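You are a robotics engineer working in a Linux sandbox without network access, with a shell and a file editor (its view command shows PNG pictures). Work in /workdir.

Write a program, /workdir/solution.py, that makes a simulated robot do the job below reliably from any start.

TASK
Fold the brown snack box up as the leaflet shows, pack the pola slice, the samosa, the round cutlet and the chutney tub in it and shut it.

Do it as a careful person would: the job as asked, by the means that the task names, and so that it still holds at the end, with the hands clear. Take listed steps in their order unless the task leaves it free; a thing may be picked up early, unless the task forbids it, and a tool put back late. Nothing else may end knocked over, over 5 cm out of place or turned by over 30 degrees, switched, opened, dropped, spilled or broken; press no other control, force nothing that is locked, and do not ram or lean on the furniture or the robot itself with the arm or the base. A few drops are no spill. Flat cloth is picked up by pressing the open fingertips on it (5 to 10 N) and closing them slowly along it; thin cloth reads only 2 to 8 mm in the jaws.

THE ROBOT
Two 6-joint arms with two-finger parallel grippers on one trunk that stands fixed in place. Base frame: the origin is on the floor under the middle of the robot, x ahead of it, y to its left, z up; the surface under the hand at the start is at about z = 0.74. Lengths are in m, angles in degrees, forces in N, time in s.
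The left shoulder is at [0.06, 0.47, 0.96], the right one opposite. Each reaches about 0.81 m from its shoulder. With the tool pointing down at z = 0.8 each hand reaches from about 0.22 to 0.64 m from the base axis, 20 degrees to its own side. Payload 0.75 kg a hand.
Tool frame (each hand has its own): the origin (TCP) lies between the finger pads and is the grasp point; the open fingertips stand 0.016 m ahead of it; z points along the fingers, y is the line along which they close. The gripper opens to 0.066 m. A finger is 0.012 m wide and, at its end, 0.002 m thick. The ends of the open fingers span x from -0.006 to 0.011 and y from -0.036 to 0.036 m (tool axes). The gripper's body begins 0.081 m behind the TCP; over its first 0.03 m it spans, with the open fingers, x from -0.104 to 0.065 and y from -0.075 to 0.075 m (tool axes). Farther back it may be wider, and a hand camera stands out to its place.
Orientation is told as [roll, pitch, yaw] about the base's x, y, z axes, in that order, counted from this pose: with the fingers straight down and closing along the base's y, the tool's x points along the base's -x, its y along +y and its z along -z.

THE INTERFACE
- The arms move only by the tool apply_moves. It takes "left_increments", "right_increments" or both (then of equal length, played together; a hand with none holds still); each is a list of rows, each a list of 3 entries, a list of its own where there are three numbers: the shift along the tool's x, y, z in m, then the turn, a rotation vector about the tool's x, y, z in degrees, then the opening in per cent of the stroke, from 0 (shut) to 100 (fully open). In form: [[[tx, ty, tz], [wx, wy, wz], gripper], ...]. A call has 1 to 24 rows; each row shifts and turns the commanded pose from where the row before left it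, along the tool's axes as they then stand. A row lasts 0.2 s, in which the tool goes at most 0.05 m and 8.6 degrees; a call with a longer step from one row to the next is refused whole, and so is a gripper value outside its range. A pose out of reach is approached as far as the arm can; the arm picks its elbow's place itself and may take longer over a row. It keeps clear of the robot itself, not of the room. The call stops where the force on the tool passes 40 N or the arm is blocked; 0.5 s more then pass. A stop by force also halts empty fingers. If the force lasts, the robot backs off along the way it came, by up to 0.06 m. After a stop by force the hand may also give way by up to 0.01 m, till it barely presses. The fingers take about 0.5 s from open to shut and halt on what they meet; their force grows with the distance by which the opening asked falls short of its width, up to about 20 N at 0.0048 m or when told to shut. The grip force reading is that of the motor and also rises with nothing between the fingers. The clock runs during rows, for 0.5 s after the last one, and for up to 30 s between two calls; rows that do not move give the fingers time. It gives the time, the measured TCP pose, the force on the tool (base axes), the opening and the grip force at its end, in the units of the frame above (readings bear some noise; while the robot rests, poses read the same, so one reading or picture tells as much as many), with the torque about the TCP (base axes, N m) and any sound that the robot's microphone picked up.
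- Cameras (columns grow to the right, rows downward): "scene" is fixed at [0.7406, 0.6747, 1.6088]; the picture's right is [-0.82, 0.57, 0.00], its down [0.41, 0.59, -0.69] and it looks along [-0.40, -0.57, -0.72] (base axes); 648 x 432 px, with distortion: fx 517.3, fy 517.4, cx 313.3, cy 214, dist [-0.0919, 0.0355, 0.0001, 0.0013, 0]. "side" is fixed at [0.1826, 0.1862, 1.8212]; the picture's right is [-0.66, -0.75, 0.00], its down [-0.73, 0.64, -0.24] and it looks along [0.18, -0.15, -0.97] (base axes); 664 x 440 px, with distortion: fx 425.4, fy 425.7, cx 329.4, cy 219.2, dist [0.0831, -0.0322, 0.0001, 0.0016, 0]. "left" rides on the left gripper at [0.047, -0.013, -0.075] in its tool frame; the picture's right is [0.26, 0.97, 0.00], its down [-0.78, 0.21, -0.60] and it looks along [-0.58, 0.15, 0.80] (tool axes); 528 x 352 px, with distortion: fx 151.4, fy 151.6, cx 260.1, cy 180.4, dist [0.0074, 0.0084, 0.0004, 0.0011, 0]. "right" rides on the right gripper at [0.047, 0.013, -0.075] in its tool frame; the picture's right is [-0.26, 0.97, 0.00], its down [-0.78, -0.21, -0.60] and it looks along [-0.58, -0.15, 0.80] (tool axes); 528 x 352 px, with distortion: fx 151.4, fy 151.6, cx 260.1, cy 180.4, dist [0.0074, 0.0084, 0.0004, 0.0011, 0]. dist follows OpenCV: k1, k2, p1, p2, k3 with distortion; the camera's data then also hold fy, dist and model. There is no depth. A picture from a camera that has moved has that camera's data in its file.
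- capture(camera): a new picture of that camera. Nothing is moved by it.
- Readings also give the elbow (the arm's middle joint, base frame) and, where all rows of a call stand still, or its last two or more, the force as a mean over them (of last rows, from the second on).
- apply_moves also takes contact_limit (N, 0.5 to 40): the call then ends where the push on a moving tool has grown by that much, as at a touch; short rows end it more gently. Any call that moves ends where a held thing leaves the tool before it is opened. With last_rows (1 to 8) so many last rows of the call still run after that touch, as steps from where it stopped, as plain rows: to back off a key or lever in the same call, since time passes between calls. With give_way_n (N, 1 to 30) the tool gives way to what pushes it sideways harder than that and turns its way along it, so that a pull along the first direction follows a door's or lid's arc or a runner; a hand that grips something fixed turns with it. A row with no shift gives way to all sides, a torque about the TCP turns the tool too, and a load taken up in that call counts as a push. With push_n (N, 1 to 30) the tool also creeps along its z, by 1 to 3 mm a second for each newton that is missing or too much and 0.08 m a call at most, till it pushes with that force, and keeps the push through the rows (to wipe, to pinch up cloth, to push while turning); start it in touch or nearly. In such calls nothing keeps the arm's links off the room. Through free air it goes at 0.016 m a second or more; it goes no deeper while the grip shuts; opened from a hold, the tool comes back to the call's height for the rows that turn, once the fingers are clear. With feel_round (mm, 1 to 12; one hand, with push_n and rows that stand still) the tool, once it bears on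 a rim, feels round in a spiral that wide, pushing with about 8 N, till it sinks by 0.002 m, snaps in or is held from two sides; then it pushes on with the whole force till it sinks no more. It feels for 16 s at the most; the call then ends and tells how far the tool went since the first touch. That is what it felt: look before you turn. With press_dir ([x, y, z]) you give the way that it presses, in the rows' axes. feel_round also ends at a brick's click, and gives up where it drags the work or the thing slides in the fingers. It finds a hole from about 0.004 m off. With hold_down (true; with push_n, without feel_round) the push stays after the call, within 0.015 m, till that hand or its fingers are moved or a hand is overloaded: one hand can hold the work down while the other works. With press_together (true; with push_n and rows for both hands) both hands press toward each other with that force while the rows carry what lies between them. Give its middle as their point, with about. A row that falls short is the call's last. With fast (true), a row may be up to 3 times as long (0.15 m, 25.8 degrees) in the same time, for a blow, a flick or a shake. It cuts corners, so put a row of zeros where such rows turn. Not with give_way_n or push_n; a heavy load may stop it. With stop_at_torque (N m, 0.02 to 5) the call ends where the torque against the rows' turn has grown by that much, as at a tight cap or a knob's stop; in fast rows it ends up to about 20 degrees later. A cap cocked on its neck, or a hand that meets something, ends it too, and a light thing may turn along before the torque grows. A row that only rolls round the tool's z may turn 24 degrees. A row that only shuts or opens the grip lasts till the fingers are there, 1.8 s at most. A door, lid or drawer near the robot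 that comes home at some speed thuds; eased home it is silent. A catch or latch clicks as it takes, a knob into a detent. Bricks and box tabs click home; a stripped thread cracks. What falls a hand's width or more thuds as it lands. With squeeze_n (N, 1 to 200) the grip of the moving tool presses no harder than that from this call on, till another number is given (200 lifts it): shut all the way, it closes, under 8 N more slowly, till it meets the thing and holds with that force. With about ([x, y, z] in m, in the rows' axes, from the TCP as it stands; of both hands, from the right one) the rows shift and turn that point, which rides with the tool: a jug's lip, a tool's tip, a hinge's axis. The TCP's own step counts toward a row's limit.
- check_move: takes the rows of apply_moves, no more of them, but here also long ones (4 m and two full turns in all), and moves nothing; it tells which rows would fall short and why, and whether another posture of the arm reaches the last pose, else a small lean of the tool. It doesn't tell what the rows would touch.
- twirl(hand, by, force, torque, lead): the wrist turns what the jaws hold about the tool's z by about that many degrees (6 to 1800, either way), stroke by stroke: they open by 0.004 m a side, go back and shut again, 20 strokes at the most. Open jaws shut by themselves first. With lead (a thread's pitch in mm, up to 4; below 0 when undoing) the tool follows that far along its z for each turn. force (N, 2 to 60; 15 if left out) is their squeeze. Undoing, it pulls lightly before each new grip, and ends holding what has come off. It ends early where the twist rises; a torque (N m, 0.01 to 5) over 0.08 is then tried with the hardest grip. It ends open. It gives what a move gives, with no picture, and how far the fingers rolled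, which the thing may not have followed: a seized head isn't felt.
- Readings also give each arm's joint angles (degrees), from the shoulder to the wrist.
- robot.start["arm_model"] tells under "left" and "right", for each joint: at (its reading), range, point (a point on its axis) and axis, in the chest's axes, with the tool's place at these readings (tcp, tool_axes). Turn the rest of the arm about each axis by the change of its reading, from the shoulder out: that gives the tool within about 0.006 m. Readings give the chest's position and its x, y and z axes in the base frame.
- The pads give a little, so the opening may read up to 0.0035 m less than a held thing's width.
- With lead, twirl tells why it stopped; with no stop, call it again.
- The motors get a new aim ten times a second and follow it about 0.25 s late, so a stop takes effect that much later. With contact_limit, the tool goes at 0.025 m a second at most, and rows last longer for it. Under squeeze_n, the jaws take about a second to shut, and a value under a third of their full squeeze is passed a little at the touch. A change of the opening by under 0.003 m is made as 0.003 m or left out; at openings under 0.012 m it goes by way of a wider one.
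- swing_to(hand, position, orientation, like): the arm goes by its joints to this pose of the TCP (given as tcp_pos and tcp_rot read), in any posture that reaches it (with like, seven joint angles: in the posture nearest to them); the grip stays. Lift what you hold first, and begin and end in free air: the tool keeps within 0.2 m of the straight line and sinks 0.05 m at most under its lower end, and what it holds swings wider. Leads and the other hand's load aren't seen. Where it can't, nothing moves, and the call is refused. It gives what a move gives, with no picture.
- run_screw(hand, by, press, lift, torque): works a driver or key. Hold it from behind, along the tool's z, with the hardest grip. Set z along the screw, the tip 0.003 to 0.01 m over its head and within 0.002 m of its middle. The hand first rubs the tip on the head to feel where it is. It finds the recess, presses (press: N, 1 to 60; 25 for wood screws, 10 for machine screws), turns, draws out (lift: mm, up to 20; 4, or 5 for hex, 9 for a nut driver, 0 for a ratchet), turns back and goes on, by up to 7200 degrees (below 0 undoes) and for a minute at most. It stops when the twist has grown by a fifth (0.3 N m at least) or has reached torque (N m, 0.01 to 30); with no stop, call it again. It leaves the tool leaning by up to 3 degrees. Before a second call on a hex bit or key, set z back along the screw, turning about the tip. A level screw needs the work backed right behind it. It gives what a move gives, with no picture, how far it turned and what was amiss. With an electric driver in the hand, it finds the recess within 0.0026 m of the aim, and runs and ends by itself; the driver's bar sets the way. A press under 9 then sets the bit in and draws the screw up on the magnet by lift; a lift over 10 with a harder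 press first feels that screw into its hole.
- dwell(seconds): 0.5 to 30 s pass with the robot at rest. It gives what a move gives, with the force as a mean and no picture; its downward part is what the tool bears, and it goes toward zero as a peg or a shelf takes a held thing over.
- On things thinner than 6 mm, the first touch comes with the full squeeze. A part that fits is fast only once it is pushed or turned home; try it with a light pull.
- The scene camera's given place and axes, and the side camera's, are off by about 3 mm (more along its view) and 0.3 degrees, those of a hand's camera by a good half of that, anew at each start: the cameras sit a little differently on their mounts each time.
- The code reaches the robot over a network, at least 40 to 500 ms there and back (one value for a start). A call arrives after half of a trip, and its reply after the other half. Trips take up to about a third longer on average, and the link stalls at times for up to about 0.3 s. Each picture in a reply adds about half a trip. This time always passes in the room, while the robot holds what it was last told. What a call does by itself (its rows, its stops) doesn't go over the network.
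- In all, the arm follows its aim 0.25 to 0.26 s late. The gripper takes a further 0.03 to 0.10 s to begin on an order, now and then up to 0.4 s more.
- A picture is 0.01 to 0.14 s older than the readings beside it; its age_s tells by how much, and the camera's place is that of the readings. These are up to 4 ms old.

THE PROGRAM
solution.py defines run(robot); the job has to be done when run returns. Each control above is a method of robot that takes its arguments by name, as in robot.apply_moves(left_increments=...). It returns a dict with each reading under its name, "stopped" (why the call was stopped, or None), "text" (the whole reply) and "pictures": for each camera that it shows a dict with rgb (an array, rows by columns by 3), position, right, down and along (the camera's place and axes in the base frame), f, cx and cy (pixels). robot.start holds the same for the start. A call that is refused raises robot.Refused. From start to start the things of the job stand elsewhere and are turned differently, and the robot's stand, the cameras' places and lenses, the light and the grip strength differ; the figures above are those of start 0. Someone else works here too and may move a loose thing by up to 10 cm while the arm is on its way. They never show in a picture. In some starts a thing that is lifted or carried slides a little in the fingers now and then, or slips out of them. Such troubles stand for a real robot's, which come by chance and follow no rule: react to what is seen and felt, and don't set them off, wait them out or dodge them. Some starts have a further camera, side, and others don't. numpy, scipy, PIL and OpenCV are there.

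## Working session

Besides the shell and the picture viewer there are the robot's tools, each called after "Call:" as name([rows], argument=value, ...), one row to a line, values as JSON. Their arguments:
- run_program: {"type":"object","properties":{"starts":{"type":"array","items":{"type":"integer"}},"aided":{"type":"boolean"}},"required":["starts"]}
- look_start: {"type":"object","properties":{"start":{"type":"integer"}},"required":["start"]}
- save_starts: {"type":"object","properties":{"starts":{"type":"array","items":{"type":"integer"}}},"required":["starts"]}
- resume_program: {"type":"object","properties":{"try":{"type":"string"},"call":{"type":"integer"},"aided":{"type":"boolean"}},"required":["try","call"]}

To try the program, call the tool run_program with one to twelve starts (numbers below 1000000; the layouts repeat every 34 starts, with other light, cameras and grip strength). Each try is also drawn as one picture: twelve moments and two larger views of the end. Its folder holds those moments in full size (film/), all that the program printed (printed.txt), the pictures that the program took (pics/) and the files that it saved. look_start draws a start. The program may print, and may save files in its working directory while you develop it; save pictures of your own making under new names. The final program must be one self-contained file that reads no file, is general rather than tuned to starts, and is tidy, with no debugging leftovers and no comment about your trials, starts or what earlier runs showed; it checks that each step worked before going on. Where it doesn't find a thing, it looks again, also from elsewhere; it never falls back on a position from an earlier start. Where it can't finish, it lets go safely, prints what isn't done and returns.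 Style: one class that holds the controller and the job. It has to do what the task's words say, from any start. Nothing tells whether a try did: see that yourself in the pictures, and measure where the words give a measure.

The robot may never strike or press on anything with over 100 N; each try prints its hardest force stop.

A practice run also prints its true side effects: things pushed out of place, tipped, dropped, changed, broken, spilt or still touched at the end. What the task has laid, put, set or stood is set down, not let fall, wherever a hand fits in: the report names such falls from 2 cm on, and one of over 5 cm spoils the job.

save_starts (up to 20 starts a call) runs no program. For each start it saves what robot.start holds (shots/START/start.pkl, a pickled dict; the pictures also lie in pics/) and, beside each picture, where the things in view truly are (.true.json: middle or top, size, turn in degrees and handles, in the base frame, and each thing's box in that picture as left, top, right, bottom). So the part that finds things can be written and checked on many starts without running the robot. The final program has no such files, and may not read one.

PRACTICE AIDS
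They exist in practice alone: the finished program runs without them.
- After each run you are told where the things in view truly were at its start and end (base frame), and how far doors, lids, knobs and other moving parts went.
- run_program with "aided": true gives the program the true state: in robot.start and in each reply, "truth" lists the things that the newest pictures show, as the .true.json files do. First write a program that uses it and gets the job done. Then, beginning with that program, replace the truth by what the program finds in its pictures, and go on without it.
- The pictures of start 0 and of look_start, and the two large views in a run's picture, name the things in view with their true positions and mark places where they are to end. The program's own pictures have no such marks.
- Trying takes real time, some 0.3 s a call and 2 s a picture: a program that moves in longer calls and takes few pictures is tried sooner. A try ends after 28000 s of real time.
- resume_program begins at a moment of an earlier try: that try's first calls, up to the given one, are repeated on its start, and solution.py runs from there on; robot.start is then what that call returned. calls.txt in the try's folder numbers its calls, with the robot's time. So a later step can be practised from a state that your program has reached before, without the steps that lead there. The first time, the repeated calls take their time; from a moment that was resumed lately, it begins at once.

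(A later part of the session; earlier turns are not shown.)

View /workdir/v/m.png

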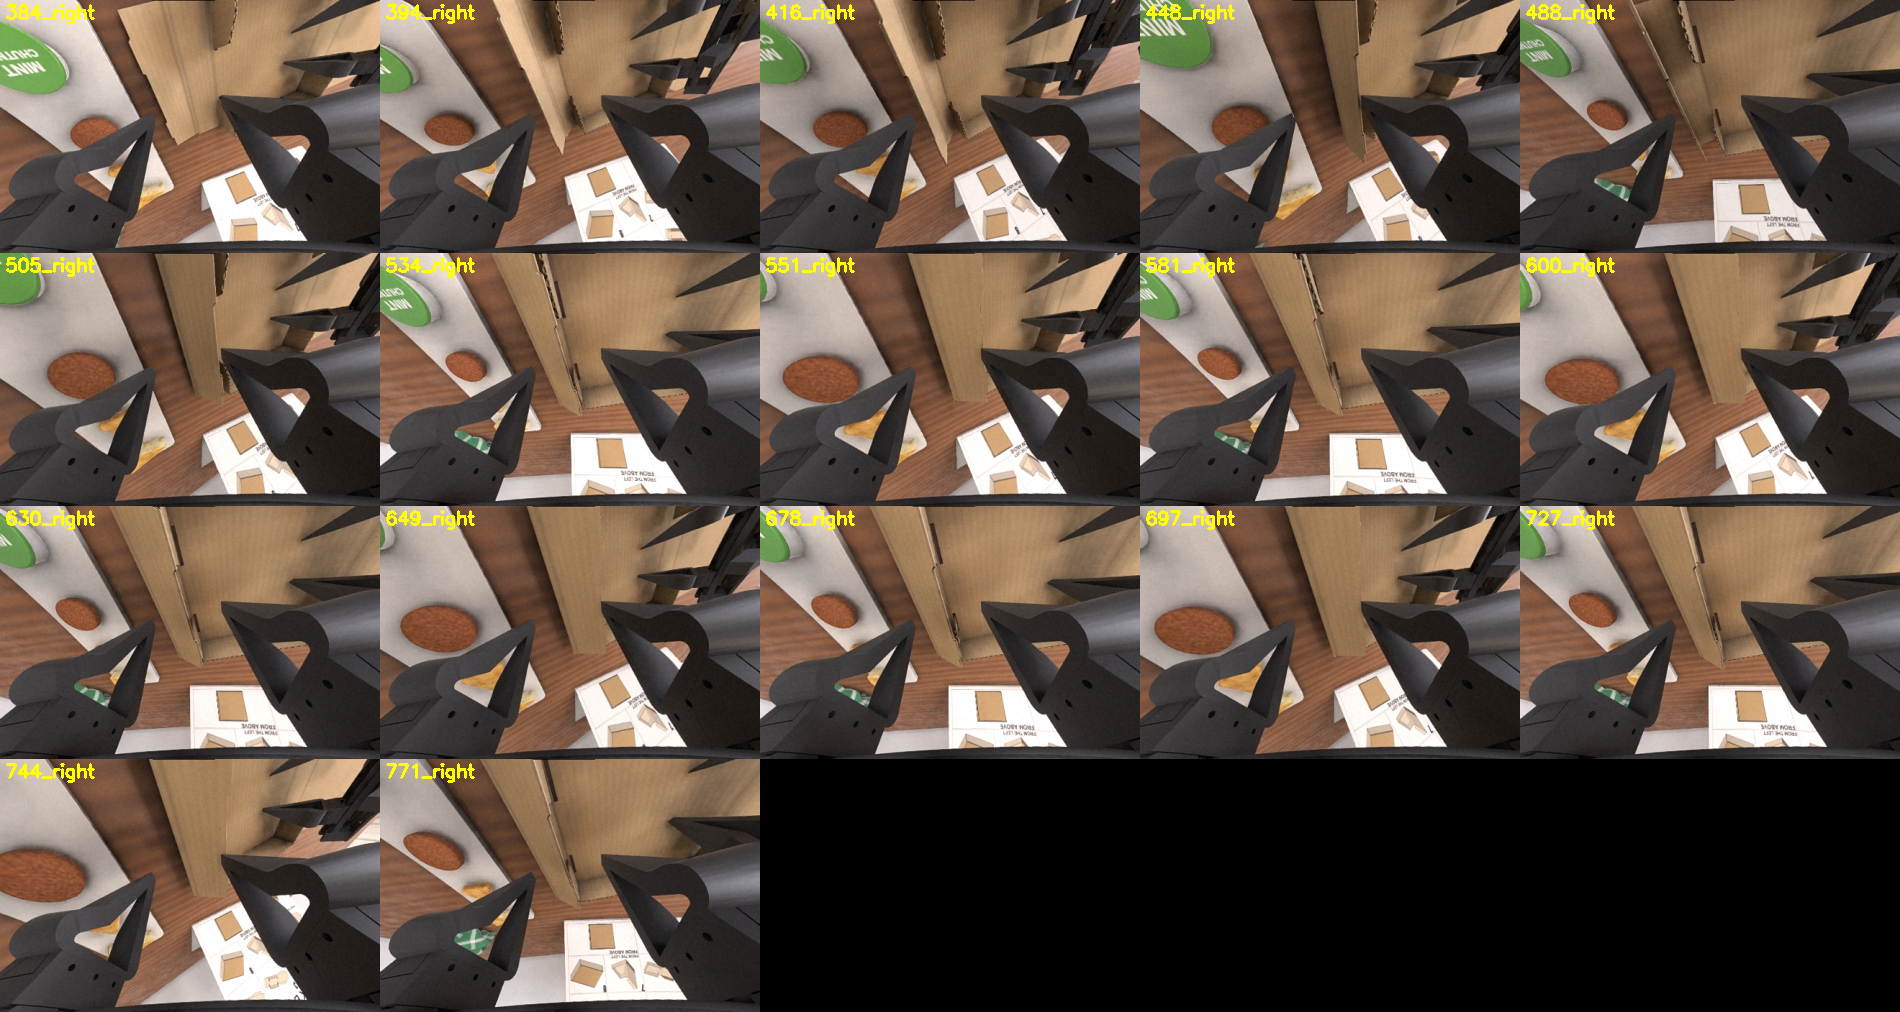

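```bash
cd /workdir; wc -l src/*.py; cat src/g_pack.py
```

```text
   251 src/a_geom.py
   402 src/b_vision.py
   114 src/c_arm.py
   482 src/d_control.py
   406 src/e_fold.py
   202 src/f_lid.py
   176 src/g_pack.py
   128 src/h_job.py
  2161 total
    # ------------------------------------------------------------ packing

    def spot_food(self, name, views, low, high, step=0.002):
        """The clearest sight of a food between two corners, on whatever it lies, or None."""
        view, seen = max(((view, match_food(view, FOODS[name], low, high, BOARD, step)) for view in views),
                         key=lambda pair: pair[1].score)
        if seen.score < 0.55:
            return None
        around = np.c_[seen.p[:2] + _ring(0.04), np.full(24, BOARD)]
        pixels = project(view, around)[0][None]
        white = (sample(view['warm'], pixels, 1.0) < 0.3) & (sample(view['light'], pixels) > 4.4)
        inside = abs(self.in_box(seen.p[:2])).max() < 0.095
        if inside or white.mean() < 0.15:
            seen = match_food(view, FOODS[name], seen.p - 0.015, seen.p + 0.015, TABLE + CARD * inside, step)
        seen.inside = inside
        return seen

    def find_food(self, name, hint=None):
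        """Find a food with the fixed cameras or by looking over the table, and then from close by."""
        def close_look(point, yaw):
            self.view_from(hand, point, 0.1, yaw)
            return self.spot_food(name, [self.view(hand)], point - 0.05, point + 0.05)

        hand, low, high = 'right', (0.2, -0.55), (0.78, 0.3)
        if hint is not None and (seen := close_look(hint, 0)):
            return seen
        points = (None, (0.35, -0.2), (0.55, -0.2), self.box['p'], (0.4, -0.4), (0.6, -0.35), (0.3, -0.05))
        for point, yaw in zip(points, (0, 40, -40, 0, 70, -70, 0)):
            if point is not None:
                self.view_from(hand, np.r_[point[:2], TABLE], 0.17)
            views = [self.view(camera) for camera in (hand, *self.fixed)[point is None:]]
            seen = self.spot_food(name, views, low, high)
            if seen and (seen := close_look(seen.p, yaw)):
                return seen
        raise Failure(f'the {name} is not to be seen')

    def food_shift(self, name, seen):
        """Make sure from above a food that it still lies as seen; a steep view also tells by how much that is off."""
        view, period = self.view('right'), FOODS[name].period
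        steep = unit(view['position'] - seen.p)[2] > 0.77
        again = steep and self.spot_food(name, [view], seen.p - 0.012, seen.p + 0.012, 0.001)
        self.trace('right', f'again {again and (again.p - seen.p, again.yaw - seen.yaw, again.score)} {steep}')
        if again and abs((again.yaw - seen.yaw + period / 2) % period - period / 2) <= 15:
            return again.p - seen.p
        if food_cover(view, name, seen.p, seen.yaw) < (0.7 if steep else 0.3):
            raise Failure(f'the {name} has moved')
        return np.zeros(3)

    def in_box(self, points):
        """Points of the table's plane in the box's frame."""
        return (points - self.box['p'][:2]) @ self.box['R'][:2, :2]

    def plan_carry(self, name, seen):
        """The easiest grip on a food with which it can also be set down in a free part of the box."""
        arm, food = self.arms['right'], FOODS[name]
        card = card_points(self.box)
        packed = [self.box['p'][:2] + outline @ self.box['R'][:2, :2].T for outline in self.packed.values()]
        around = np.concatenate([card[card[:, 2] > TABLE + 0.012]] + [np.c_[outline, np.full(len(outline), TABLE + z)]
                                                                      for outline in packed for z in (0.01, 0.025)])
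        spots = [spot for spot in (self.at(x, y, CARD) for x, y in SPOTS)
                 if all(gap(outline, [spot]) > 0.025 for outline in packed)]
        options = sorted(((lean, tilt) for lean in (0, 12, -12, 22, -22, 30, -30, 37, -37, 43, -43)
                          for tilt in (0, 8, -8, 15, -15, 22, -22)), key=lambda way: abs(way[0]) + 4 * abs(way[1]))

        def grip(p, yaw, way, middle, lean, tilt):
            R = turn(Z, yaw + way - 90) @ turn(X, tilt) @ turn(Y, lean) @ DOWN
            point = p + turn(Z, yaw) @ middle + (0.011 + 0.012 * np.sin(np.radians(abs(tilt)))) * Z
            return dict(p=point - R @ [0.003, 0, 0.009], R=R)

        def effort(pose, opening, rise):
            """How awkward it is to go down to a pose, or None where that is out of reach or touches something."""
            if np.linalg.norm(pose['p'] - 0.19 * pose['R'][:, 2] - arm.points[1]) > 0.68:
                return None
            if any(hand_gap(pose, opening, around - up * Z) < 0.005 for up in (0, 0.015, 0.03)):
                return None
            joints = track(arm, [pose, dict(pose, p=pose['p'] + rise * Z)], 14)
            return None if joints is None else abs(np.degrees(joints[0, 5])) / 6 - min(np.degrees(joints[0, 2]), 60)

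        @functools.cache
        def picks(lean, tilt):
            found = [(cost, way + flip, middle, width) for way, middle, width in food.grips for flip in (0, 180)
                     if (cost := effort(grip(seen.p, seen.yaw, way + flip, middle, lean, tilt),
                                        width + 0.014, 0.04)) is not None]
            return sorted(found, key=lambda pick: pick[0])[:2]

        for spot in spots:
            for lean, tilt in options:
                for _, way, middle, width in picks(lean, tilt):
                    places = []
                    for yaw in range(0, 360, 15):
                        local = food_outline(name, np.zeros(3), yaw - yaw_of(self.box['R']))
                        p = spot - self.box['R'] @ np.r_[(local.max(0) + local.min(0)) / 2, 0]
                        outline, pose = food_outline(name, p, yaw), grip(p, yaw, way, middle, lean, tilt / 2)
                        if (abs(self.in_box(outline)).max() < 0.083
                                and all(gap(other, outline) > 0.005 for other in packed)
                                and (cost := effort(pose, width + 0.012, 0.06)) is not None):
                            places.append((cost, yaw, pose))
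                    if places:
                        return (grip(seen.p, seen.yaw, way, middle, lean, tilt),
                                min(places, key=lambda place: place[:2])[2], width)
        raise Failure(f'the {name} cannot be reached')

    def set_down(self, pose):
        """Lower a held food until it rests, let it go and draw the fingers out."""
        hand = 'right'
        self.follow(hand, [dict(pose, p=pose['p'] + 0.05 * Z)], speed=0.08)
        self.settle(hand)
        self.follow(hand, [dict(p=pose['p'] + 0.015 * Z)], speed=0.08)
        self.follow(hand, [dict(p=pose['p'] - 0.0015 * Z), dict(rows=2)], speed=0.03)
        self.trace(hand, 'set')
        self.follow(hand, [dict(opening=max(self.reading[hand + '_opening'], 0.03) + 0.011, rows=5)], squeeze_n=200)
        self.arms[hand].laden = False
        p, R = self.aimed(hand)
        self.follow(hand, [dict(p=p - 0.03 * R[:, 2]), dict(p=p - 0.03 * R[:, 2] + 0.045 * Z)], speed=0.07)

    def carry(self, name, seen):
        """Take a food gently to its place in the box and set it down; returns that place."""
        hand = 'right'
        pick, place, width = self.plan_carry(name, seen)
        self.travel(hand, pick['p'] + 0.04 * Z, pick['R'], STROKE)
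        self.settle(hand)
        pick['p'] = pick['p'] + self.food_shift(name, seen)
        opening = min(STROKE, width + (0.014 if seen.inside else 0.024))
        self.follow(hand, [dict(p=pick['p'] + 0.026 * Z, opening=opening)], speed=0.06)
        self.settle(hand)
        self.follow(hand, [pick], speed=0.05)
        short = self.pose(hand)[0][2] - pick['p'][2]
        if short > 0.011:
            raise Failure(f'the fingers do not get down beside the {name}')
        if short > 0.0015:
            self.settle(hand, 0.002, 2)
        self.follow(hand, [dict(opening=0, rows=9)], squeeze_n=TOUCH)
        self.follow(hand, [dict(opening=0, rows=3)], squeeze_n=SQUEEZE)
        self.trace(hand, f'grip {self.reading["right_grasp_force"]}')

        def check_grip():
            if self.reading[hand + '_opening'] < 0.55 * width:
                raise Failure(f'the {name} is not in the fingers')

        check_grip()
        self.arms[hand].laden, planned = True, self.box
        try:
            self.follow(hand, [dict(p=pick['p'] + 0.012 * Z)], speed=0.04)
            check_grip()
            self.travel(hand, place['p'] + 0.06 * Z, place['R'], None, place['p'][2] + 0.085 - TABLE, True)
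            check_grip()
            self.look(hand)
            swivel = self.box['R'] @ planned['R'].T
            place = dict(p=self.box['p'] + swivel @ (place['p'] - planned['p']), R=swivel @ place['R'])
            if (self.box['p'][0] < self.table_edge + 0.04
                    or track(self.arms[hand], [dict(place, p=place['p'] + 0.05 * Z), place], 10) is None):
                raise Failure('the box has moved')
        except Failure:
            self.follow(hand, [dict(opening=0, rows=3)], squeeze_n=TOUCH)
            self.fallen = self.reading[hand + '_opening'] < 0.55 * width
            if not self.fallen:
                self.travel(hand, pick['p'] + 0.05 * Z, pick['R'], None, 0.11, True)
                self.set_down(pick)
            raise
        self.set_down(place)
        return place['p']

    def pack(self, name):
        """Bring a food into the box, and see that it lies there."""
        self.place_box('packing')
        seen = self.find_food(name)
        self.trace('right', f'seen {name} {seen.score:.2f} {seen.p} {seen.yaw}')
        if self.fallen or abs(self.in_box(food_outline(name, seen.p, seen.yaw))).max() > 0.088:
            self.fallen = False
            seen = self.find_food(name, self.carry(name, seen))
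            self.trace('right', f'seen {name} {seen.score:.2f} {seen.p} {seen.yaw}')
        outline = self.in_box(food_outline(name, seen.p, seen.yaw))
        if abs(outline).max() > 0.094:
            raise Failure(f'the {name} is not in the box')
        self.packed[name] = outline
```

```bash
cd /workdir; cat src/h_job.py; cat src/e_fold.py
```

```text
    # ------------------------------------------------------------ the steps

    def raise_sides(self):
        for name, stage in (('far side', 'blank'), ('near side', 'sides')):
            if self.box[name] < 85:
                self.fold_flap(name, 156, 85, stage)

    def turn_ears(self):
        for name, goal, least in (('far front ear', 154, 78), ('near front ear', 154, 78),
                                  ('far back ear', 163, 83), ('near back ear', 163, 83)):
            if self.box[name] < least:
                self.place_box('sides')
                self.turn_ear(name, goal)
            if self.box[name] < least:
                raise Failure(f'the {name} does not stay in')

    def crease_flange(self):
        self.fold_flap('inner', 55, 12, 'sides')

    def hold_at(self, stage):
        """Have the box at the place for a stage, held down by the left hand."""
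        self.place_box(stage)
        if not self.arms['left'].load.any():
            self.hold_down('left', 0.04, 25)

    def raise_front(self):
        if self.box['front'] < 25 and self.box['top'] < 25:
            self.hold_at('lifting')
            self.lift_front()
            if self.box['front'] < 25:
                raise Failure('the front wall does not stay up')
        if self.box['top'] < 35:
            self.hold_at('front')
            self.crease_top()
        if self.box['top'] < 35:
            raise Failure('the top of the front wall is not creased')

    def lock_front(self):
        if self.box['front'] < 84:
            self.hold_at('front')
            self.roll_front()
        self.lift_off('left')
        if self.box['front'] >= 84 and self.clicks < 2:
            self.press_front()
        if not self.clicks:
            self.unsure['front'] = HALF_ROLLED + ROLLED
            raise Failure('the tabs of the front wall have not clicked')
        self.box.update(LOCKED)

    def fold_lid_flaps(self):
        for name, goal, least in (('near wing', 160, 88), ('far wing', 160, 88), ('tuck', 98, 47)):
            if self.box[name] < least:
                self.fold_flap(name, goal, least, 'lid')

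    def raise_back(self):
        if self.box['back'] < 20:
            self.fold_lid_flaps()
            self.place_box('lid')
            self.hold_down('right', -0.01, 18)
            self.raise_lid()
        if self.box['back'] < 20:
            self.may_be('near wing', 0, 105)
            raise Failure('the back wall does not stay up')

    def shut_lid(self):
        total = self.box['back'] + self.box['lid']
        if self.trouble and total < 100:
            self.place_box('packing')
        if total < 157:
            self.push_lid()
        if total < 171 or not self.press_lid():
            self.tuck_in()
        self.recover()
        if self.box['back'] + self.box['lid'] < 175:
            raise Failure('the lid does not stay shut')

    def recover(self):
        """Clear the hands and see how things stand: first from afar, so that a hand can go over the box safely."""
        self.withdraw()
        if self.room is not None:
            unsure, clear = self.unsure, {camera: self.picture(camera) for camera in self.fixed}
            with contextlib.suppress(Failure):
                self.look(*self.fixed, **clear)
            self.unsure = unsure
            hand, y = ('right', -0.07) if self.box['back'] > 20 else ('left', 0)
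            self.view_from(hand, self.at(0, y, 0), 0.17)
            self.look(hand, *self.fixed, **clear)

    def steps(self):
        """The steps in their order; each one goes on from whatever state the box is seen to be in."""
        return ([('finding the blank', self.survey), ('raising the sides', self.raise_sides),
                 ('turning the ears in', self.turn_ears), ('creasing the flange', self.crease_flange),
                 ('raising the front wall', self.raise_front), ('locking the front wall', self.lock_front),
                 ('folding the flaps of the lid', self.fold_lid_flaps), ('raising the back wall', self.raise_back)]
                + [(f'packing the {name}', functools.partial(self.pack, name)) for name in FOODS]
                + [('shutting the lid', self.shut_lid)])

    def attempt(self, step, tries=7):
        """Do a step, again after each mishap; returns whether it has worked."""
        self.trouble, self.misses = None, 0
        for _ in range(tries):
            try:
                if self.trouble:
                    self.recover()
                step()
                return True
            except Exception as trouble:
                self.trouble = trouble
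                self.misses += 'reach' in str(trouble)
                self.trace('left', f'TROUBLE {trouble!r}')
                if not isinstance(trouble, Failure):
                    self.drop_commands()
        return False

    def work(self):
        """Do the steps till one cannot be done, clear the hands and tell how it went."""
        steps = self.steps()
        while steps and self.attempt(steps[0][1]):
            steps.pop(0)
        self.withdraw()
        if steps:
            print(f'Stopped because {self.trouble}. Not done: {", ".join(what for what, _ in steps)}.')
        else:
            print('The box is folded, packed and shut.')


def run(robot):
    BoxPacker(robot).work()
    # ------------------------------------------------------------ folding flaps that lie on the table

    def bearing(self, hand):
        """How hard the tool reads to press down."""
        return self.reading[hand + '_wrist_force'][2]

    def flap_way(self, name):
        """The place along a crease, the style and the most tilt with which the left hand can rock its flap, or None."""
        back = -np.sign(PANELS[name]['axis'][1]) * (-1 if 'side' in name else 0)
        for most in (42, 37, 32):
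            for along in dict.fromkeys((0.0, 0.035 * back, 0.07 * back)):
                crease = crease_frame(self.box, name, along)
                style = crease.hinge[0] > self.table_edge - 0.003 and self.style('left', lambda flip, lean: [
                    tip_at(in_plane(crease, out, up), jaws_across(crease, tilt, flip, lean))
                    for out, up, tilt in ((crease.length - 0.029, 0.06, -3), (crease.length - 0.029, 0, -3),
                                          (0.012, 0.015, most), (-0.003, 0, most))],
                    (0, 10, -10) if along != 0.07 * back else (0, 10, -10, 20, -20, 30, -30))
                if style:
                    return along, style, most
        return None

    def fold_flap(self, name, goal, least, stage):
        """Rock a flap up and curl it over to the goal, until it stays at the least angle."""
        for count in range(12):
            standing = stage == 'blank' and self.box[name] >= 60
            stage = 'sides' if standing else stage
            if count == 0 or standing or self.box['p'][0] < self.table_edge + 0.035:
                self.place_box(stage)
            if self.flap_way(name) is None:
                self.place_box(stage, True)
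            way = self.flap_way(name)
            if way is None:
                raise Failure(f'the {name} is out of reach')
            crease = crease_frame(self.box, name, way[0])
            out = max(crease.length * np.cos(np.radians(crease.angle)) - 0.029, -0.012)
            self.approach('left', tip_at(in_plane(crease, out, 0.066), jaws_across(crease, 0, *way[1])))
            angle = self.box[name]
            if angle < least:
                self.may_be(name, max(angle - 6, 0), 72 if angle < 29 else 105)
                if angle < 29:
                    self.rock(name, *way, goal, (0, 0.4, -0.3)[count % 3])
                elif self.curl(name, way[0], goal):
                    goal = min(goal + 4, 170)
                self.look('left', *self.fixed)
            if self.box[name] >= least:
                return
        raise Failure(f'the {name} does not stay up')

    def unhook(self, crease, flip, pose):
        """Open the jaws about the fingertip that pose(tilt, opening, force) keeps on the card, and lift off."""
        hand = 'left'
        for _ in range(3):
            with contextlib.suppress(Failure):
                if self.arms[hand].adrift:
                    self.sync(hand)
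                across, width = flip * self.aimed(hand)[1][:, 1], min(self.reading[hand + '_opening'] + 0.002, STROKE)
                tilt = np.degrees(np.arctan2(across @ crease.up, across @ crease.out))
                self.follow(hand, [dict(pose(tilt + t * (min(tilt, 20) - tilt), width + t * (STROKE - width), 12),
                                        opening=width + (t - 0.125) * (STROKE - width))
                                   for t in np.linspace(0, 1, 9)[1:]] + [dict(opening=STROKE)], squeeze_n=200)
                break
        p, _ = self.aimed(hand)
        self.follow(hand, [dict(load=np.zeros(6)), dict(p=p + 0.01 * Z), dict(p=p + 0.055 * Z)], speed=0.08)
        self.trace(hand, 'off')

    def rock(self, name, along, style, most, goal, nudge):
        """With one finger pressing at the crease, shut the other on the flap's edge and rock both inward.

        A low flap follows by friction, for which the outer finger must reach down to the table and the arm
        pushes inward as well; a higher one slides into the jaws."""
        hand, (flip, lean), crease = 'left', style, crease_frame(self.box, name, along)
        edge = (in_plane(crease, crease.length, -CARD / 2, crease.angle) - crease.hinge) @ crease.out
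        press, push, inset, least = (27, 8, 0.004, edge - 0.012) if crease.angle < 12 else (22, 0, 0.002, 0)
        least = max(least, crease.length * np.cos(np.radians(goal)))
        level = nudge - np.degrees(0.0028 / (edge + inset)) if crease.angle < 4 else -3

        def pose(tilt, opening, force, push=0.0, outward=0.008):
            point = in_plane(crease, -inset, CARD / 2)
            return pressing(tip_at(point, jaws_across(crease, tilt, flip, lean), -flip * opening / 2),
                            point + outward * crease.out, -force * Z - push * crease.out)

        start, wide = pose(level, edge + inset, 0), min(STROKE, edge + inset + 0.01)
        self.follow(hand, [dict(start, p=start['p'] + 0.006 * Z, opening=wide)], speed=0.08)
        self.settle(hand)
        with contextlib.suppress(Failure):
            self.follow(hand, [start, dict(pose(level, edge + inset, 7, 0, 0.02), rows=2),
                               dict(opening=edge + inset, rows=3)], speed=0.03)
            self.trace(hand, f'touch {along} {style} {most} {level:.1f}')
            self.give_in(hand)
            force = 7
            for _ in range(2):
                force = min(press, force + min(11, 30 - self.bearing(hand)))
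                self.follow(hand, [dict(load=pose(level, edge, force)['load'], rows=2)])
                self.trace(hand, f'press {force:.0f}')
                if 'near' in name and self.pose(hand)[0][2] < start['p'][2] - 0.008:
                    self.table_edge = max(self.table_edge, crease.hinge[0] + 0.015)
                    raise Failure(f'the table does not bear the {name}')
            self.follow(hand, [dict(opening=least, rows=4 if push else 6),
                               dict(load=pose(level, edge, force, push)['load'], rows=2)], squeeze_n=8 if push else 15)
            self.trace(hand, f'pinch {np.degrees(np.arcsin(flip * self.pose(hand)[1][2, 1])):.1f}')
            width = self.reading[hand + '_opening'] + 0.002
            risen = np.degrees(np.arccos(min(1, (width - inset) / crease.length)))
            most = np.clip(goal - max(25, risen), level + 1, most)
            self.follow(hand, [dict(rows=1)] + [pose(tilt, width, force - max(tilt - 15, 0) / 5, push)
                                                for tilt in np.linspace(level, most, 10)[1:]] + [dict(rows=3)],
                        squeeze_n=15)
            self.trace(hand, 'rock')
        self.unhook(crease, flip, pose)

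    def curl(self, name, along, goal):
        """With one finger standing well inside a raised flap, lift and push it over with the other.

        Returns whether the jaws could get as far as the goal from the flap's present angle."""
        hand, crease = 'left', crease_frame(self.box, name, along)

        def pose(flip, lean, tilt, opening, force=0.0, grip=0.0, push=0.0):
            stand = pressing(tip_at(point, jaws_across(crease, tilt, flip, lean), -flip * opening / 2),
                             point, -force * Z)
            outer = point + opening * turn(crease.axis, tilt) @ crease.out
            shove = (pressing(stand, outer, -push * (Z + 0.3 * crease.out))['load']
                     - pressing(stand, point, -push * Z)['load'])
            return dict(stand, load=stand['load'] + shove, opening=opening - grip)

        for most in (33, 28, 23, 18):
            inset, way = curl_plan(crease.length, crease.angle, most, goal)
            point = in_plane(crease, -inset, CARD / 2)
            style = self.style(hand, lambda *style: [pose(*style, way[0, 1], STROKE),
                                                     pose(*style, *way[len(way) // 2, 1:]), pose(*style, *way[-1, 1:])])
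            if style:
                break
        else:
            raise Failure(f'the {name} is out of reach')
        start = pose(*style, way[0, 1], STROKE)
        self.travel(hand, start['p'] + 0.006 * Z, start['R'], STROKE, 0.08)
        self.settle(hand)
        reached = False
        with contextlib.suppress(Failure):
            self.follow(hand, [start, dict(pose(*style, way[0, 1], STROKE, 16), rows=3)], speed=0.03)
            force = 23 + np.clip(19 - self.bearing(hand), -10, 8)
            self.trace(hand, f'anchor {inset * 1000:.0f} {style} {most} {force:.0f}')
            self.follow(hand, [dict(pose(*style, way[0, 1], STROKE, force), rows=2)])
            for part in np.array_split(way, min(5, len(way))):
                stops = [pose(*style, tilt, width, force, np.interp(fold, [50, 90], [0.004, 0.0025]),
                              np.interp(fold, [115, 150], [0, 12])) for fold, tilt, width in part]
                self.keep_on(hand, stops[-1], stops[:-1], 0.15, rate=25,
                             squeeze_n=11 if part[-1, 0] < 75 else 16 if part[-1, 0] < 130 else 200)
                force = min(32, force + 0.7 * ((20 if part[-1, 0] < 105 else 22) - self.bearing(hand)))
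                self.trace(hand, f'curl {I(part[-1] * [1, 1, 1000])} {force:.0f}')
            self.follow(hand, [dict(rows=14)])
            self.trace(hand, 'dwell')
            reached = way[-1, 0] > goal - 1
            self.follow(hand, [dict(load=pose(*style, *way[-1, 1:], 7)['load'], rows=2)])
        self.unhook(crease, style[0], functools.partial(pose, *style))
        return reached

    # ------------------------------------------------------------ ears and front wall

    def turn_ear(self, name, goal):
        """Take an ear by its faces and turn it about its upright crease to this angle and back."""
        hand, side = 'left', PANELS[name]['parent']

        def grip(fold, flip, lean, depth=0.0, force=0.0):
            crease = crease_frame(dict(self.box, **{side: 87}) if self.box[name] < 45 else self.box, name)
            down = -crease.axis * np.sign(crease.axis[2])
            across = turn(crease.axis, fold) @ crease.up
            along = turn(across, lean) @ down
            R = np.array([np.cross(flip * across, along), flip * across, along]).T
            return pressing(tip_at(in_plane(crease, 0.045, 0, fold) + depth * down, R), crease.hinge, force * down)

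        style = self.style(hand, lambda *style: [grip(fold, *style) for fold in np.linspace(self.box[name], goal, 5)],
                           (0, 6, -6, 12, -12))
        if style is None:
            raise Failure(f'the {name} is out of reach')
        self.may_be(name, self.box[name] - 45, self.box[name] + 9)
        self.approach(hand, grip(self.box[name], *style, -0.045), 0.04)
        angle = self.box[name]
        self.may_be(name, angle - 6, 111)
        self.follow(hand, [grip(angle, *style, -0.035), grip(angle, *style), dict(opening=0, rows=4)], speed=0.08,
                    squeeze_n=200)
        self.trace(hand, f'grip {style}')
        if self.reading[hand + '_opening'] > 0.001:
            self.may_be(name, 45, 111)
            way = np.linspace(angle, goal, 2 + int((goal - angle) / 8))
            self.follow(hand, [grip(fold, *style, 0, 4) for fold in way] + [dict(rows=15)], rate=45)
            self.trace(hand, f'ear {goal:.0f}')
            self.follow(hand, [grip(fold, *style, 0, 4) for fold in np.linspace(goal, goal * 0.6, 7)[1:]], rate=45)
        self.let_go(hand, 0.03, 0.05)
        self.follow(hand, [dict(opening=STROKE, rows=3)])
        self.look(hand)

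    def hold_down(self, hand, y, force):
        """Press on the base with both fingers, leaning away from the other hand, and stay there."""
        def pose(flip, lean, up=0.0):
            return tip_at(self.at(0, y, CARD + up), jaws_across(crease_frame(self.box, 'near side'), 0, flip, lean))

        style = next(style for style in ((1, 32), (1, -32), (-1, 32), (-1, -32))
                     if pose(*style)['R'][2, 0] > 0 and (pose(*style)['R'][1, 2] < 0) == (hand == 'left'))
        self.approach(hand, pose(*style, 0.07), 0.04)
        self.follow(hand, [pose(*style, 0.01)], speed=0.1)
        self.follow(hand, [pose(*style), dict(pressing(pose(*style), self.at(0, y, CARD), -force * Z), rows=3)],
                    speed=0.04)
        self.trace(hand, 'hold')

    def lift_off(self, hand):
        """Take a hand that presses on something back along its fingers."""
        p, R = self.aimed(hand)
        if self.arms[hand].load.any():
            self.follow(hand, [dict(load=np.zeros(6), rows=2), dict(p=p - 0.03 * R[:, 2]), dict(p=p - 0.09 * R[:, 2])],
                        speed=0.1)

    def lift_front(self):
        """Lift the front wall with one fingertip: first by the edge of its flange, then from deeper under that."""
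        def stroke(style, wall, depth, force=0.0, off=0.0, up=0.0):
            crease, inner = crease_frame(self.box, 'front'), self.box['inner'] + 4.5 * force
            R, t = panel_frames(dict(self.box, front=wall, top=2.5 * force, inner=inner))['inner']
            down = -turn(crease.axis, max(70, wall + 2.5 * force + inner)) @ crease.out
            point = t + R @ [0, -0.2025, -CARD / 2] + depth * down + off * crease.out + up * Z
            return dict(pressing(tip_at(point, jaws_across(crease, -20, *style), style[0] * STROKE / 2), point,
                                 force * turn(crease.axis, 30) @ R[:, 2]), opening=STROKE)

        def way(*style):
            wall = self.box['front']
            return ([stroke(style, wall, reach, 0, 0.012, up) for up in (0.07, 0.02, 0)]
                    + [stroke(style, wall, reach), dict(stroke(style, wall, reach, 1.5), rows=3)]
                    + [stroke(style, angle, reach, 3.5) for angle in np.linspace(wall, 42, 5)[1:]]
                    + [stroke(style, 28, reach, 1.5), stroke(style, 24, reach, 0, 0.01),
                       stroke(style, 20, reach, 0, 0.02, 0.02), stroke(style, 20, deep, 0, 0.018)]
                    + [stroke(style, angle, deep, min(3.5, (angle - 20) / 6)) for angle in np.linspace(20, 88, 8)])

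        hand, deep = 'right', 0.022
        reach = np.clip(0.0465 * np.sin(np.radians(self.box['front'] + self.box['inner'])) - 0.002, 0.006, 0.014)
        style = self.style(hand, way)
        if style is None:
            raise Failure('the front wall is out of reach')
        self.approach(hand, way(*style)[0])
        stops = way(*style)
        self.may_be('front', 0, 60, 2)
        self.follow(hand, stops[1:3], speed=0.08)
        self.settle(hand)
        self.trace(hand, f'under {style} {reach * 1000:.0f}')
        self.follow(hand, stops[3:13], speed=0.06)
        self.trace(hand, 'deep')
        self.follow(hand, stops[13:] + [dict(rows=10)], speed=0.06)
        self.trace(hand, 'lifted')
        self.follow(hand, [stroke(style, 70, deep, 1.5), stroke(style, 50, 0.016), stroke(style, 50, 0.016, 0, 0.012),
                           stroke(style, 50, 0.016, 0, 0.012, 0.04)], speed=0.1)
        self.trace(hand, 'off')
        self.look(hand)

    def crease_top(self, depth=0.005, last=(15, 103)):
        """Clamp the flange together with the narrow top of the front wall, and bend the crease below that."""
        def grip(wall, slope, flip, lean, out=0.0, opening=CARD, effort=0.0):
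            crease = crease_frame(self.box, 'front')
            hinge, way = in_plane(crease, 0.048, 0, wall), turn(crease.axis, slope) @ crease.out
            pose = tip_at(hinge + out * way, jaws_across(crease, slope - 90, flip, lean),
                          flip * min(opening - CARD, 0.04) / 2)
            bend = effort * 0.27
            force = (np.clip(0.007 * (wall - start), -0.25, 0.25) - bend) / 0.048 * turn(crease.axis, wall) @ crease.up
            load = pressing(pose, hinge, force)['load'] + np.r_[0, 0, 0, bend * crease.axis]
            return dict(pose, load=load, opening=opening)

        hand, start = 'right', self.box['front']
        slope = start + self.box['inner']
        style = self.style(hand, lambda *style: [grip(start, slope, *style, 0.065), grip(start, slope, *style),
                                                 grip(*last, *style)])
        if style is None:
            raise Failure('the front wall is out of reach')
        self.approach(hand, grip(start, slope, *style, 0.065, STROKE))
        self.unsure['front'] = [dict(front=wall, top=top) for wall in range(15, 61, 3) for top in range(0, 67, 6)]
        self.follow(hand, [grip(start, slope, *style, -depth, STROKE)], speed=0.08)
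        self.settle(hand)
        self.trace(hand, f'around {style}')
        self.follow(hand, [grip(start, slope, *style, -depth, opening) for opening in np.linspace(0.043, CARD, 7)]
                    + [dict(opening=0, rows=3)], squeeze_n=200)
        self.trace(hand, 'clamp')
        for part in np.array_split(np.linspace(0, 1, 13)[1:], 6):
            self.follow(hand, [dict(grip(start + t * t * (last[0] - start), slope + t * (last[1] - slope), *style,
                                         -depth * (1 - t), CARD, min(1, 5 * t)), opening=0) for t in part], speed=0.05)
            self.trace(hand, f'lower {part[-1]:.2f}')
        self.follow(hand, [dict(rows=12)])
        self.trace(hand, 'dwell')
        self.follow(hand, [dict(grip(40, 100, *style), opening=0)], speed=0.05)
        self.let_go(hand, STROKE, 0.065)
        self.trace(hand, 'off')
        self.look(hand)

    def roll_front(self):
        """Push the front wall up by its flange and fold that in over the ears.

        A first stroke close to the wall bends the crease below the narrow top, a second one that of the flange."""
        def on_flange(wall, top, inner, lever):
            R, t = panel_frames(dict(self.box, front=wall, top=top, inner=inner))['inner']
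            return t + R @ [0, -0.156 - lever, -CARD / 2], R[:, 2]

        def raised(share, flip, lean, off=0.0, up=0.0):
            """The inner fingertip on the flange, this far on the way to the upright wall."""
            crease, wall = crease_frame(self.box, 'front'), self.box['front']
            point, normal = on_flange(wall + share * (89 - wall), 45 + 13 * share, free() - 45 + 6 * share, 0.019)
            point = point - off * normal + up * Z
            tool = jaws_across(crease, np.interp(share, [0.3, 0.7], [-26, -34]), flip, lean)
            force = 5 * share * turn(crease.axis, -20) @ normal
            return dict(pressing(tip_at(point, tool, -flip * 0.027), point, force), opening=0.054)

        def rolled(total, lever, force, flip, lean):
            """The inner fingertip on the flange, folded this far from the upright wall, which the outer one props."""
            crease, top = crease_frame(self.box, 'front'), np.interp(total, [80, 125], [60, 92])
            inner, normal = on_flange(89, top, total - top, lever)
            span = in_plane(crease, min(0.038, (inner - crease.hinge)[2]), -CARD / 2, 89) - inner
            tilt = max(-34, np.degrees(np.arctan2(span[2], span @ crease.out)))
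            opening = np.linalg.norm(span) + np.interp(total, [122, 130], [0.003, 0])
            pose = tip_at(inner, jaws_across(crease, tilt, flip, lean), -flip * opening / 2)
            prop = max(2.5, (0.24 - np.cross(inner - crease.hinge, force * normal) @ crease.axis) / 0.038)
            load = (pressing(pose, inner, force * normal)['load']
                    + pressing(pose, in_plane(crease, 0, 0.038), -prop * crease.out)['load'])
            return dict(pose, load=load, opening=opening - 0.0025)

        def free():
            return self.box['top'] + self.box['inner']

        def way(*style):
            first = np.linspace(min(free() + 28, 125), np.clip(free() + 62, 122, 146), 4)
            second = np.linspace(np.clip(free() + 30, 90, 125), 146, 7)
            return ([raised(0, *style, 0.01, up) for up in (0.03, 0)]
                    + [raised(share, *style) for share in np.linspace(0, 0.8, 6)]
                    + [rolled(min(free() + 16, 120), 0.021, 3, *style)]
                    + [rolled(total, 0.023, 8, *style) for total in first]
                    + [rolled(second[0], lever, 3, *style) for lever in (0.025, 0.036)]
                    + [rolled(total, 0.037, np.interp(total, [135, 155], [6, 0]), *style) for total in second[1:]])

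        hand = 'right'
        style = self.style(hand, lambda *style: way(*style) + [
            self.astride_front(8, *style), self.astride_front(0, *style), self.astride_front(0, *style, 0.06)])
        if style is None:
            raise Failure('the front wall is out of reach')
        self.approach(hand, way(*style)[0])
        stops = way(*style)
        self.unsure['front'] = HALF_ROLLED
        self.follow(hand, stops[1:2], speed=0.08)
        self.settle(hand)
        for stop in stops[2:]:
            self.keep_on(hand, stop, squeeze_n=200)
            self.trace(hand, f'roll {stop["opening"] * 1000:.0f}')
            if (self.pose(hand)[0] - stop['p']) @ crease_frame(self.box, 'front').out > 0.011:
                break
        else:
            self.seat_tabs(style)
        self.follow(hand, [dict(opening=max(0.03, self.reading[hand + '_opening'] + 0.008), rows=3),
                           self.astride_front(0, *style), dict(self.astride_front(0, *style, 0.02), opening=STROKE),
                           self.astride_front(0, *style, 0.06)], speed=0.08)
        self.trace(hand, 'off')
        if self.clicks:
            self.box, self.unsure = dict(self.box, **LOCKED), {}
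        self.look(hand)

    def astride_front(self, tilt, flip, lean, up=0.0):
        """The jaws on both sides of the rolled front wall, tilted inward."""
        crease = crease_frame(self.box, 'front')
        R = jaws_across(crease, tilt, flip, lean)
        return dict(tip_at(in_plane(crease, -0.0045, 0.033 + up) + 0.015 * R[:, 2], R), load=np.zeros(6))

    def seat_tabs(self, style):
        """Pinch the rolled wall shut and rock the jaws: outward eases its tabs over the base, inward drags them down.

        Once the tabs have caught, the wall no longer springs apart under a light grip."""
        def work(*stops, squeeze=200):
            for stop in stops:
                self.keep_on(hand, dict(stop, load=load), squeeze_n=squeeze)
                self.trace(hand, 'pinch')
            return self.reading[hand + '_opening']

        hand, load = 'right', np.zeros(6)
        inward, outward = (dict(self.astride_front(tilt, *style), rows=6) for tilt in (8, -3))
        for _ in range(8):
            width = work(dict(inward, opening=0.024, rows=3), dict(opening=0, rows=3), outward)
            too_high = self.pose(hand)[0][2] - self.aimed(hand)[0][2]
            load = load - np.r_[np.clip(700 * too_high, 0, 4) * Z, 0, 0, 0]
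            if width < 0.006:
                return
            if width < 0.011:
                self.unsure['front'] = HALF_ROLLED + ROLLED
                work(inward)
                if self.clicks or work(dict(opening=0.022, rows=3), dict(opening=0, rows=6), squeeze=3) < 0.0115:
                    return

    def press_front(self):
        """Press on the top of the rolled front wall till its tabs click."""
        def above(height, flip, lean):
            return tip_at(in_plane(crease_frame(self.box, 'front'), -0.004, height),
                          jaws_across(crease_frame(self.box, 'near side'), 0, flip, lean))

        hand = 'right'
        style = self.style(hand, lambda *style: [above(0.085, *style), above(0.045, *style)], (0, 6, -6))
        if style is None:
            raise Failure('the front wall is out of reach')
        self.approach(hand, above(0.085, *style))
        self.follow(hand, [above(0.057, *style)], speed=0.06)
        self.settle(hand)
        self.follow(hand, [above(0.0505, *style)], speed=0.03)
        height, force = self.pose(hand)[0][2], 6.0
        for _ in range(9):
            if self.clicks > 1 or self.bearing(hand) > 29 or self.pose(hand)[0][2] < height - 0.007:
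                break
            self.follow(hand, [dict(load=np.r_[-force * Z, 0, 0, 0], rows=3)])
            self.trace(hand, f'bear {force:.0f}')
            force += min(7, 31 - self.bearing(hand))
        self.follow(hand, [dict(load=np.zeros(6), rows=2), above(0.085, *style)], speed=0.08)
```

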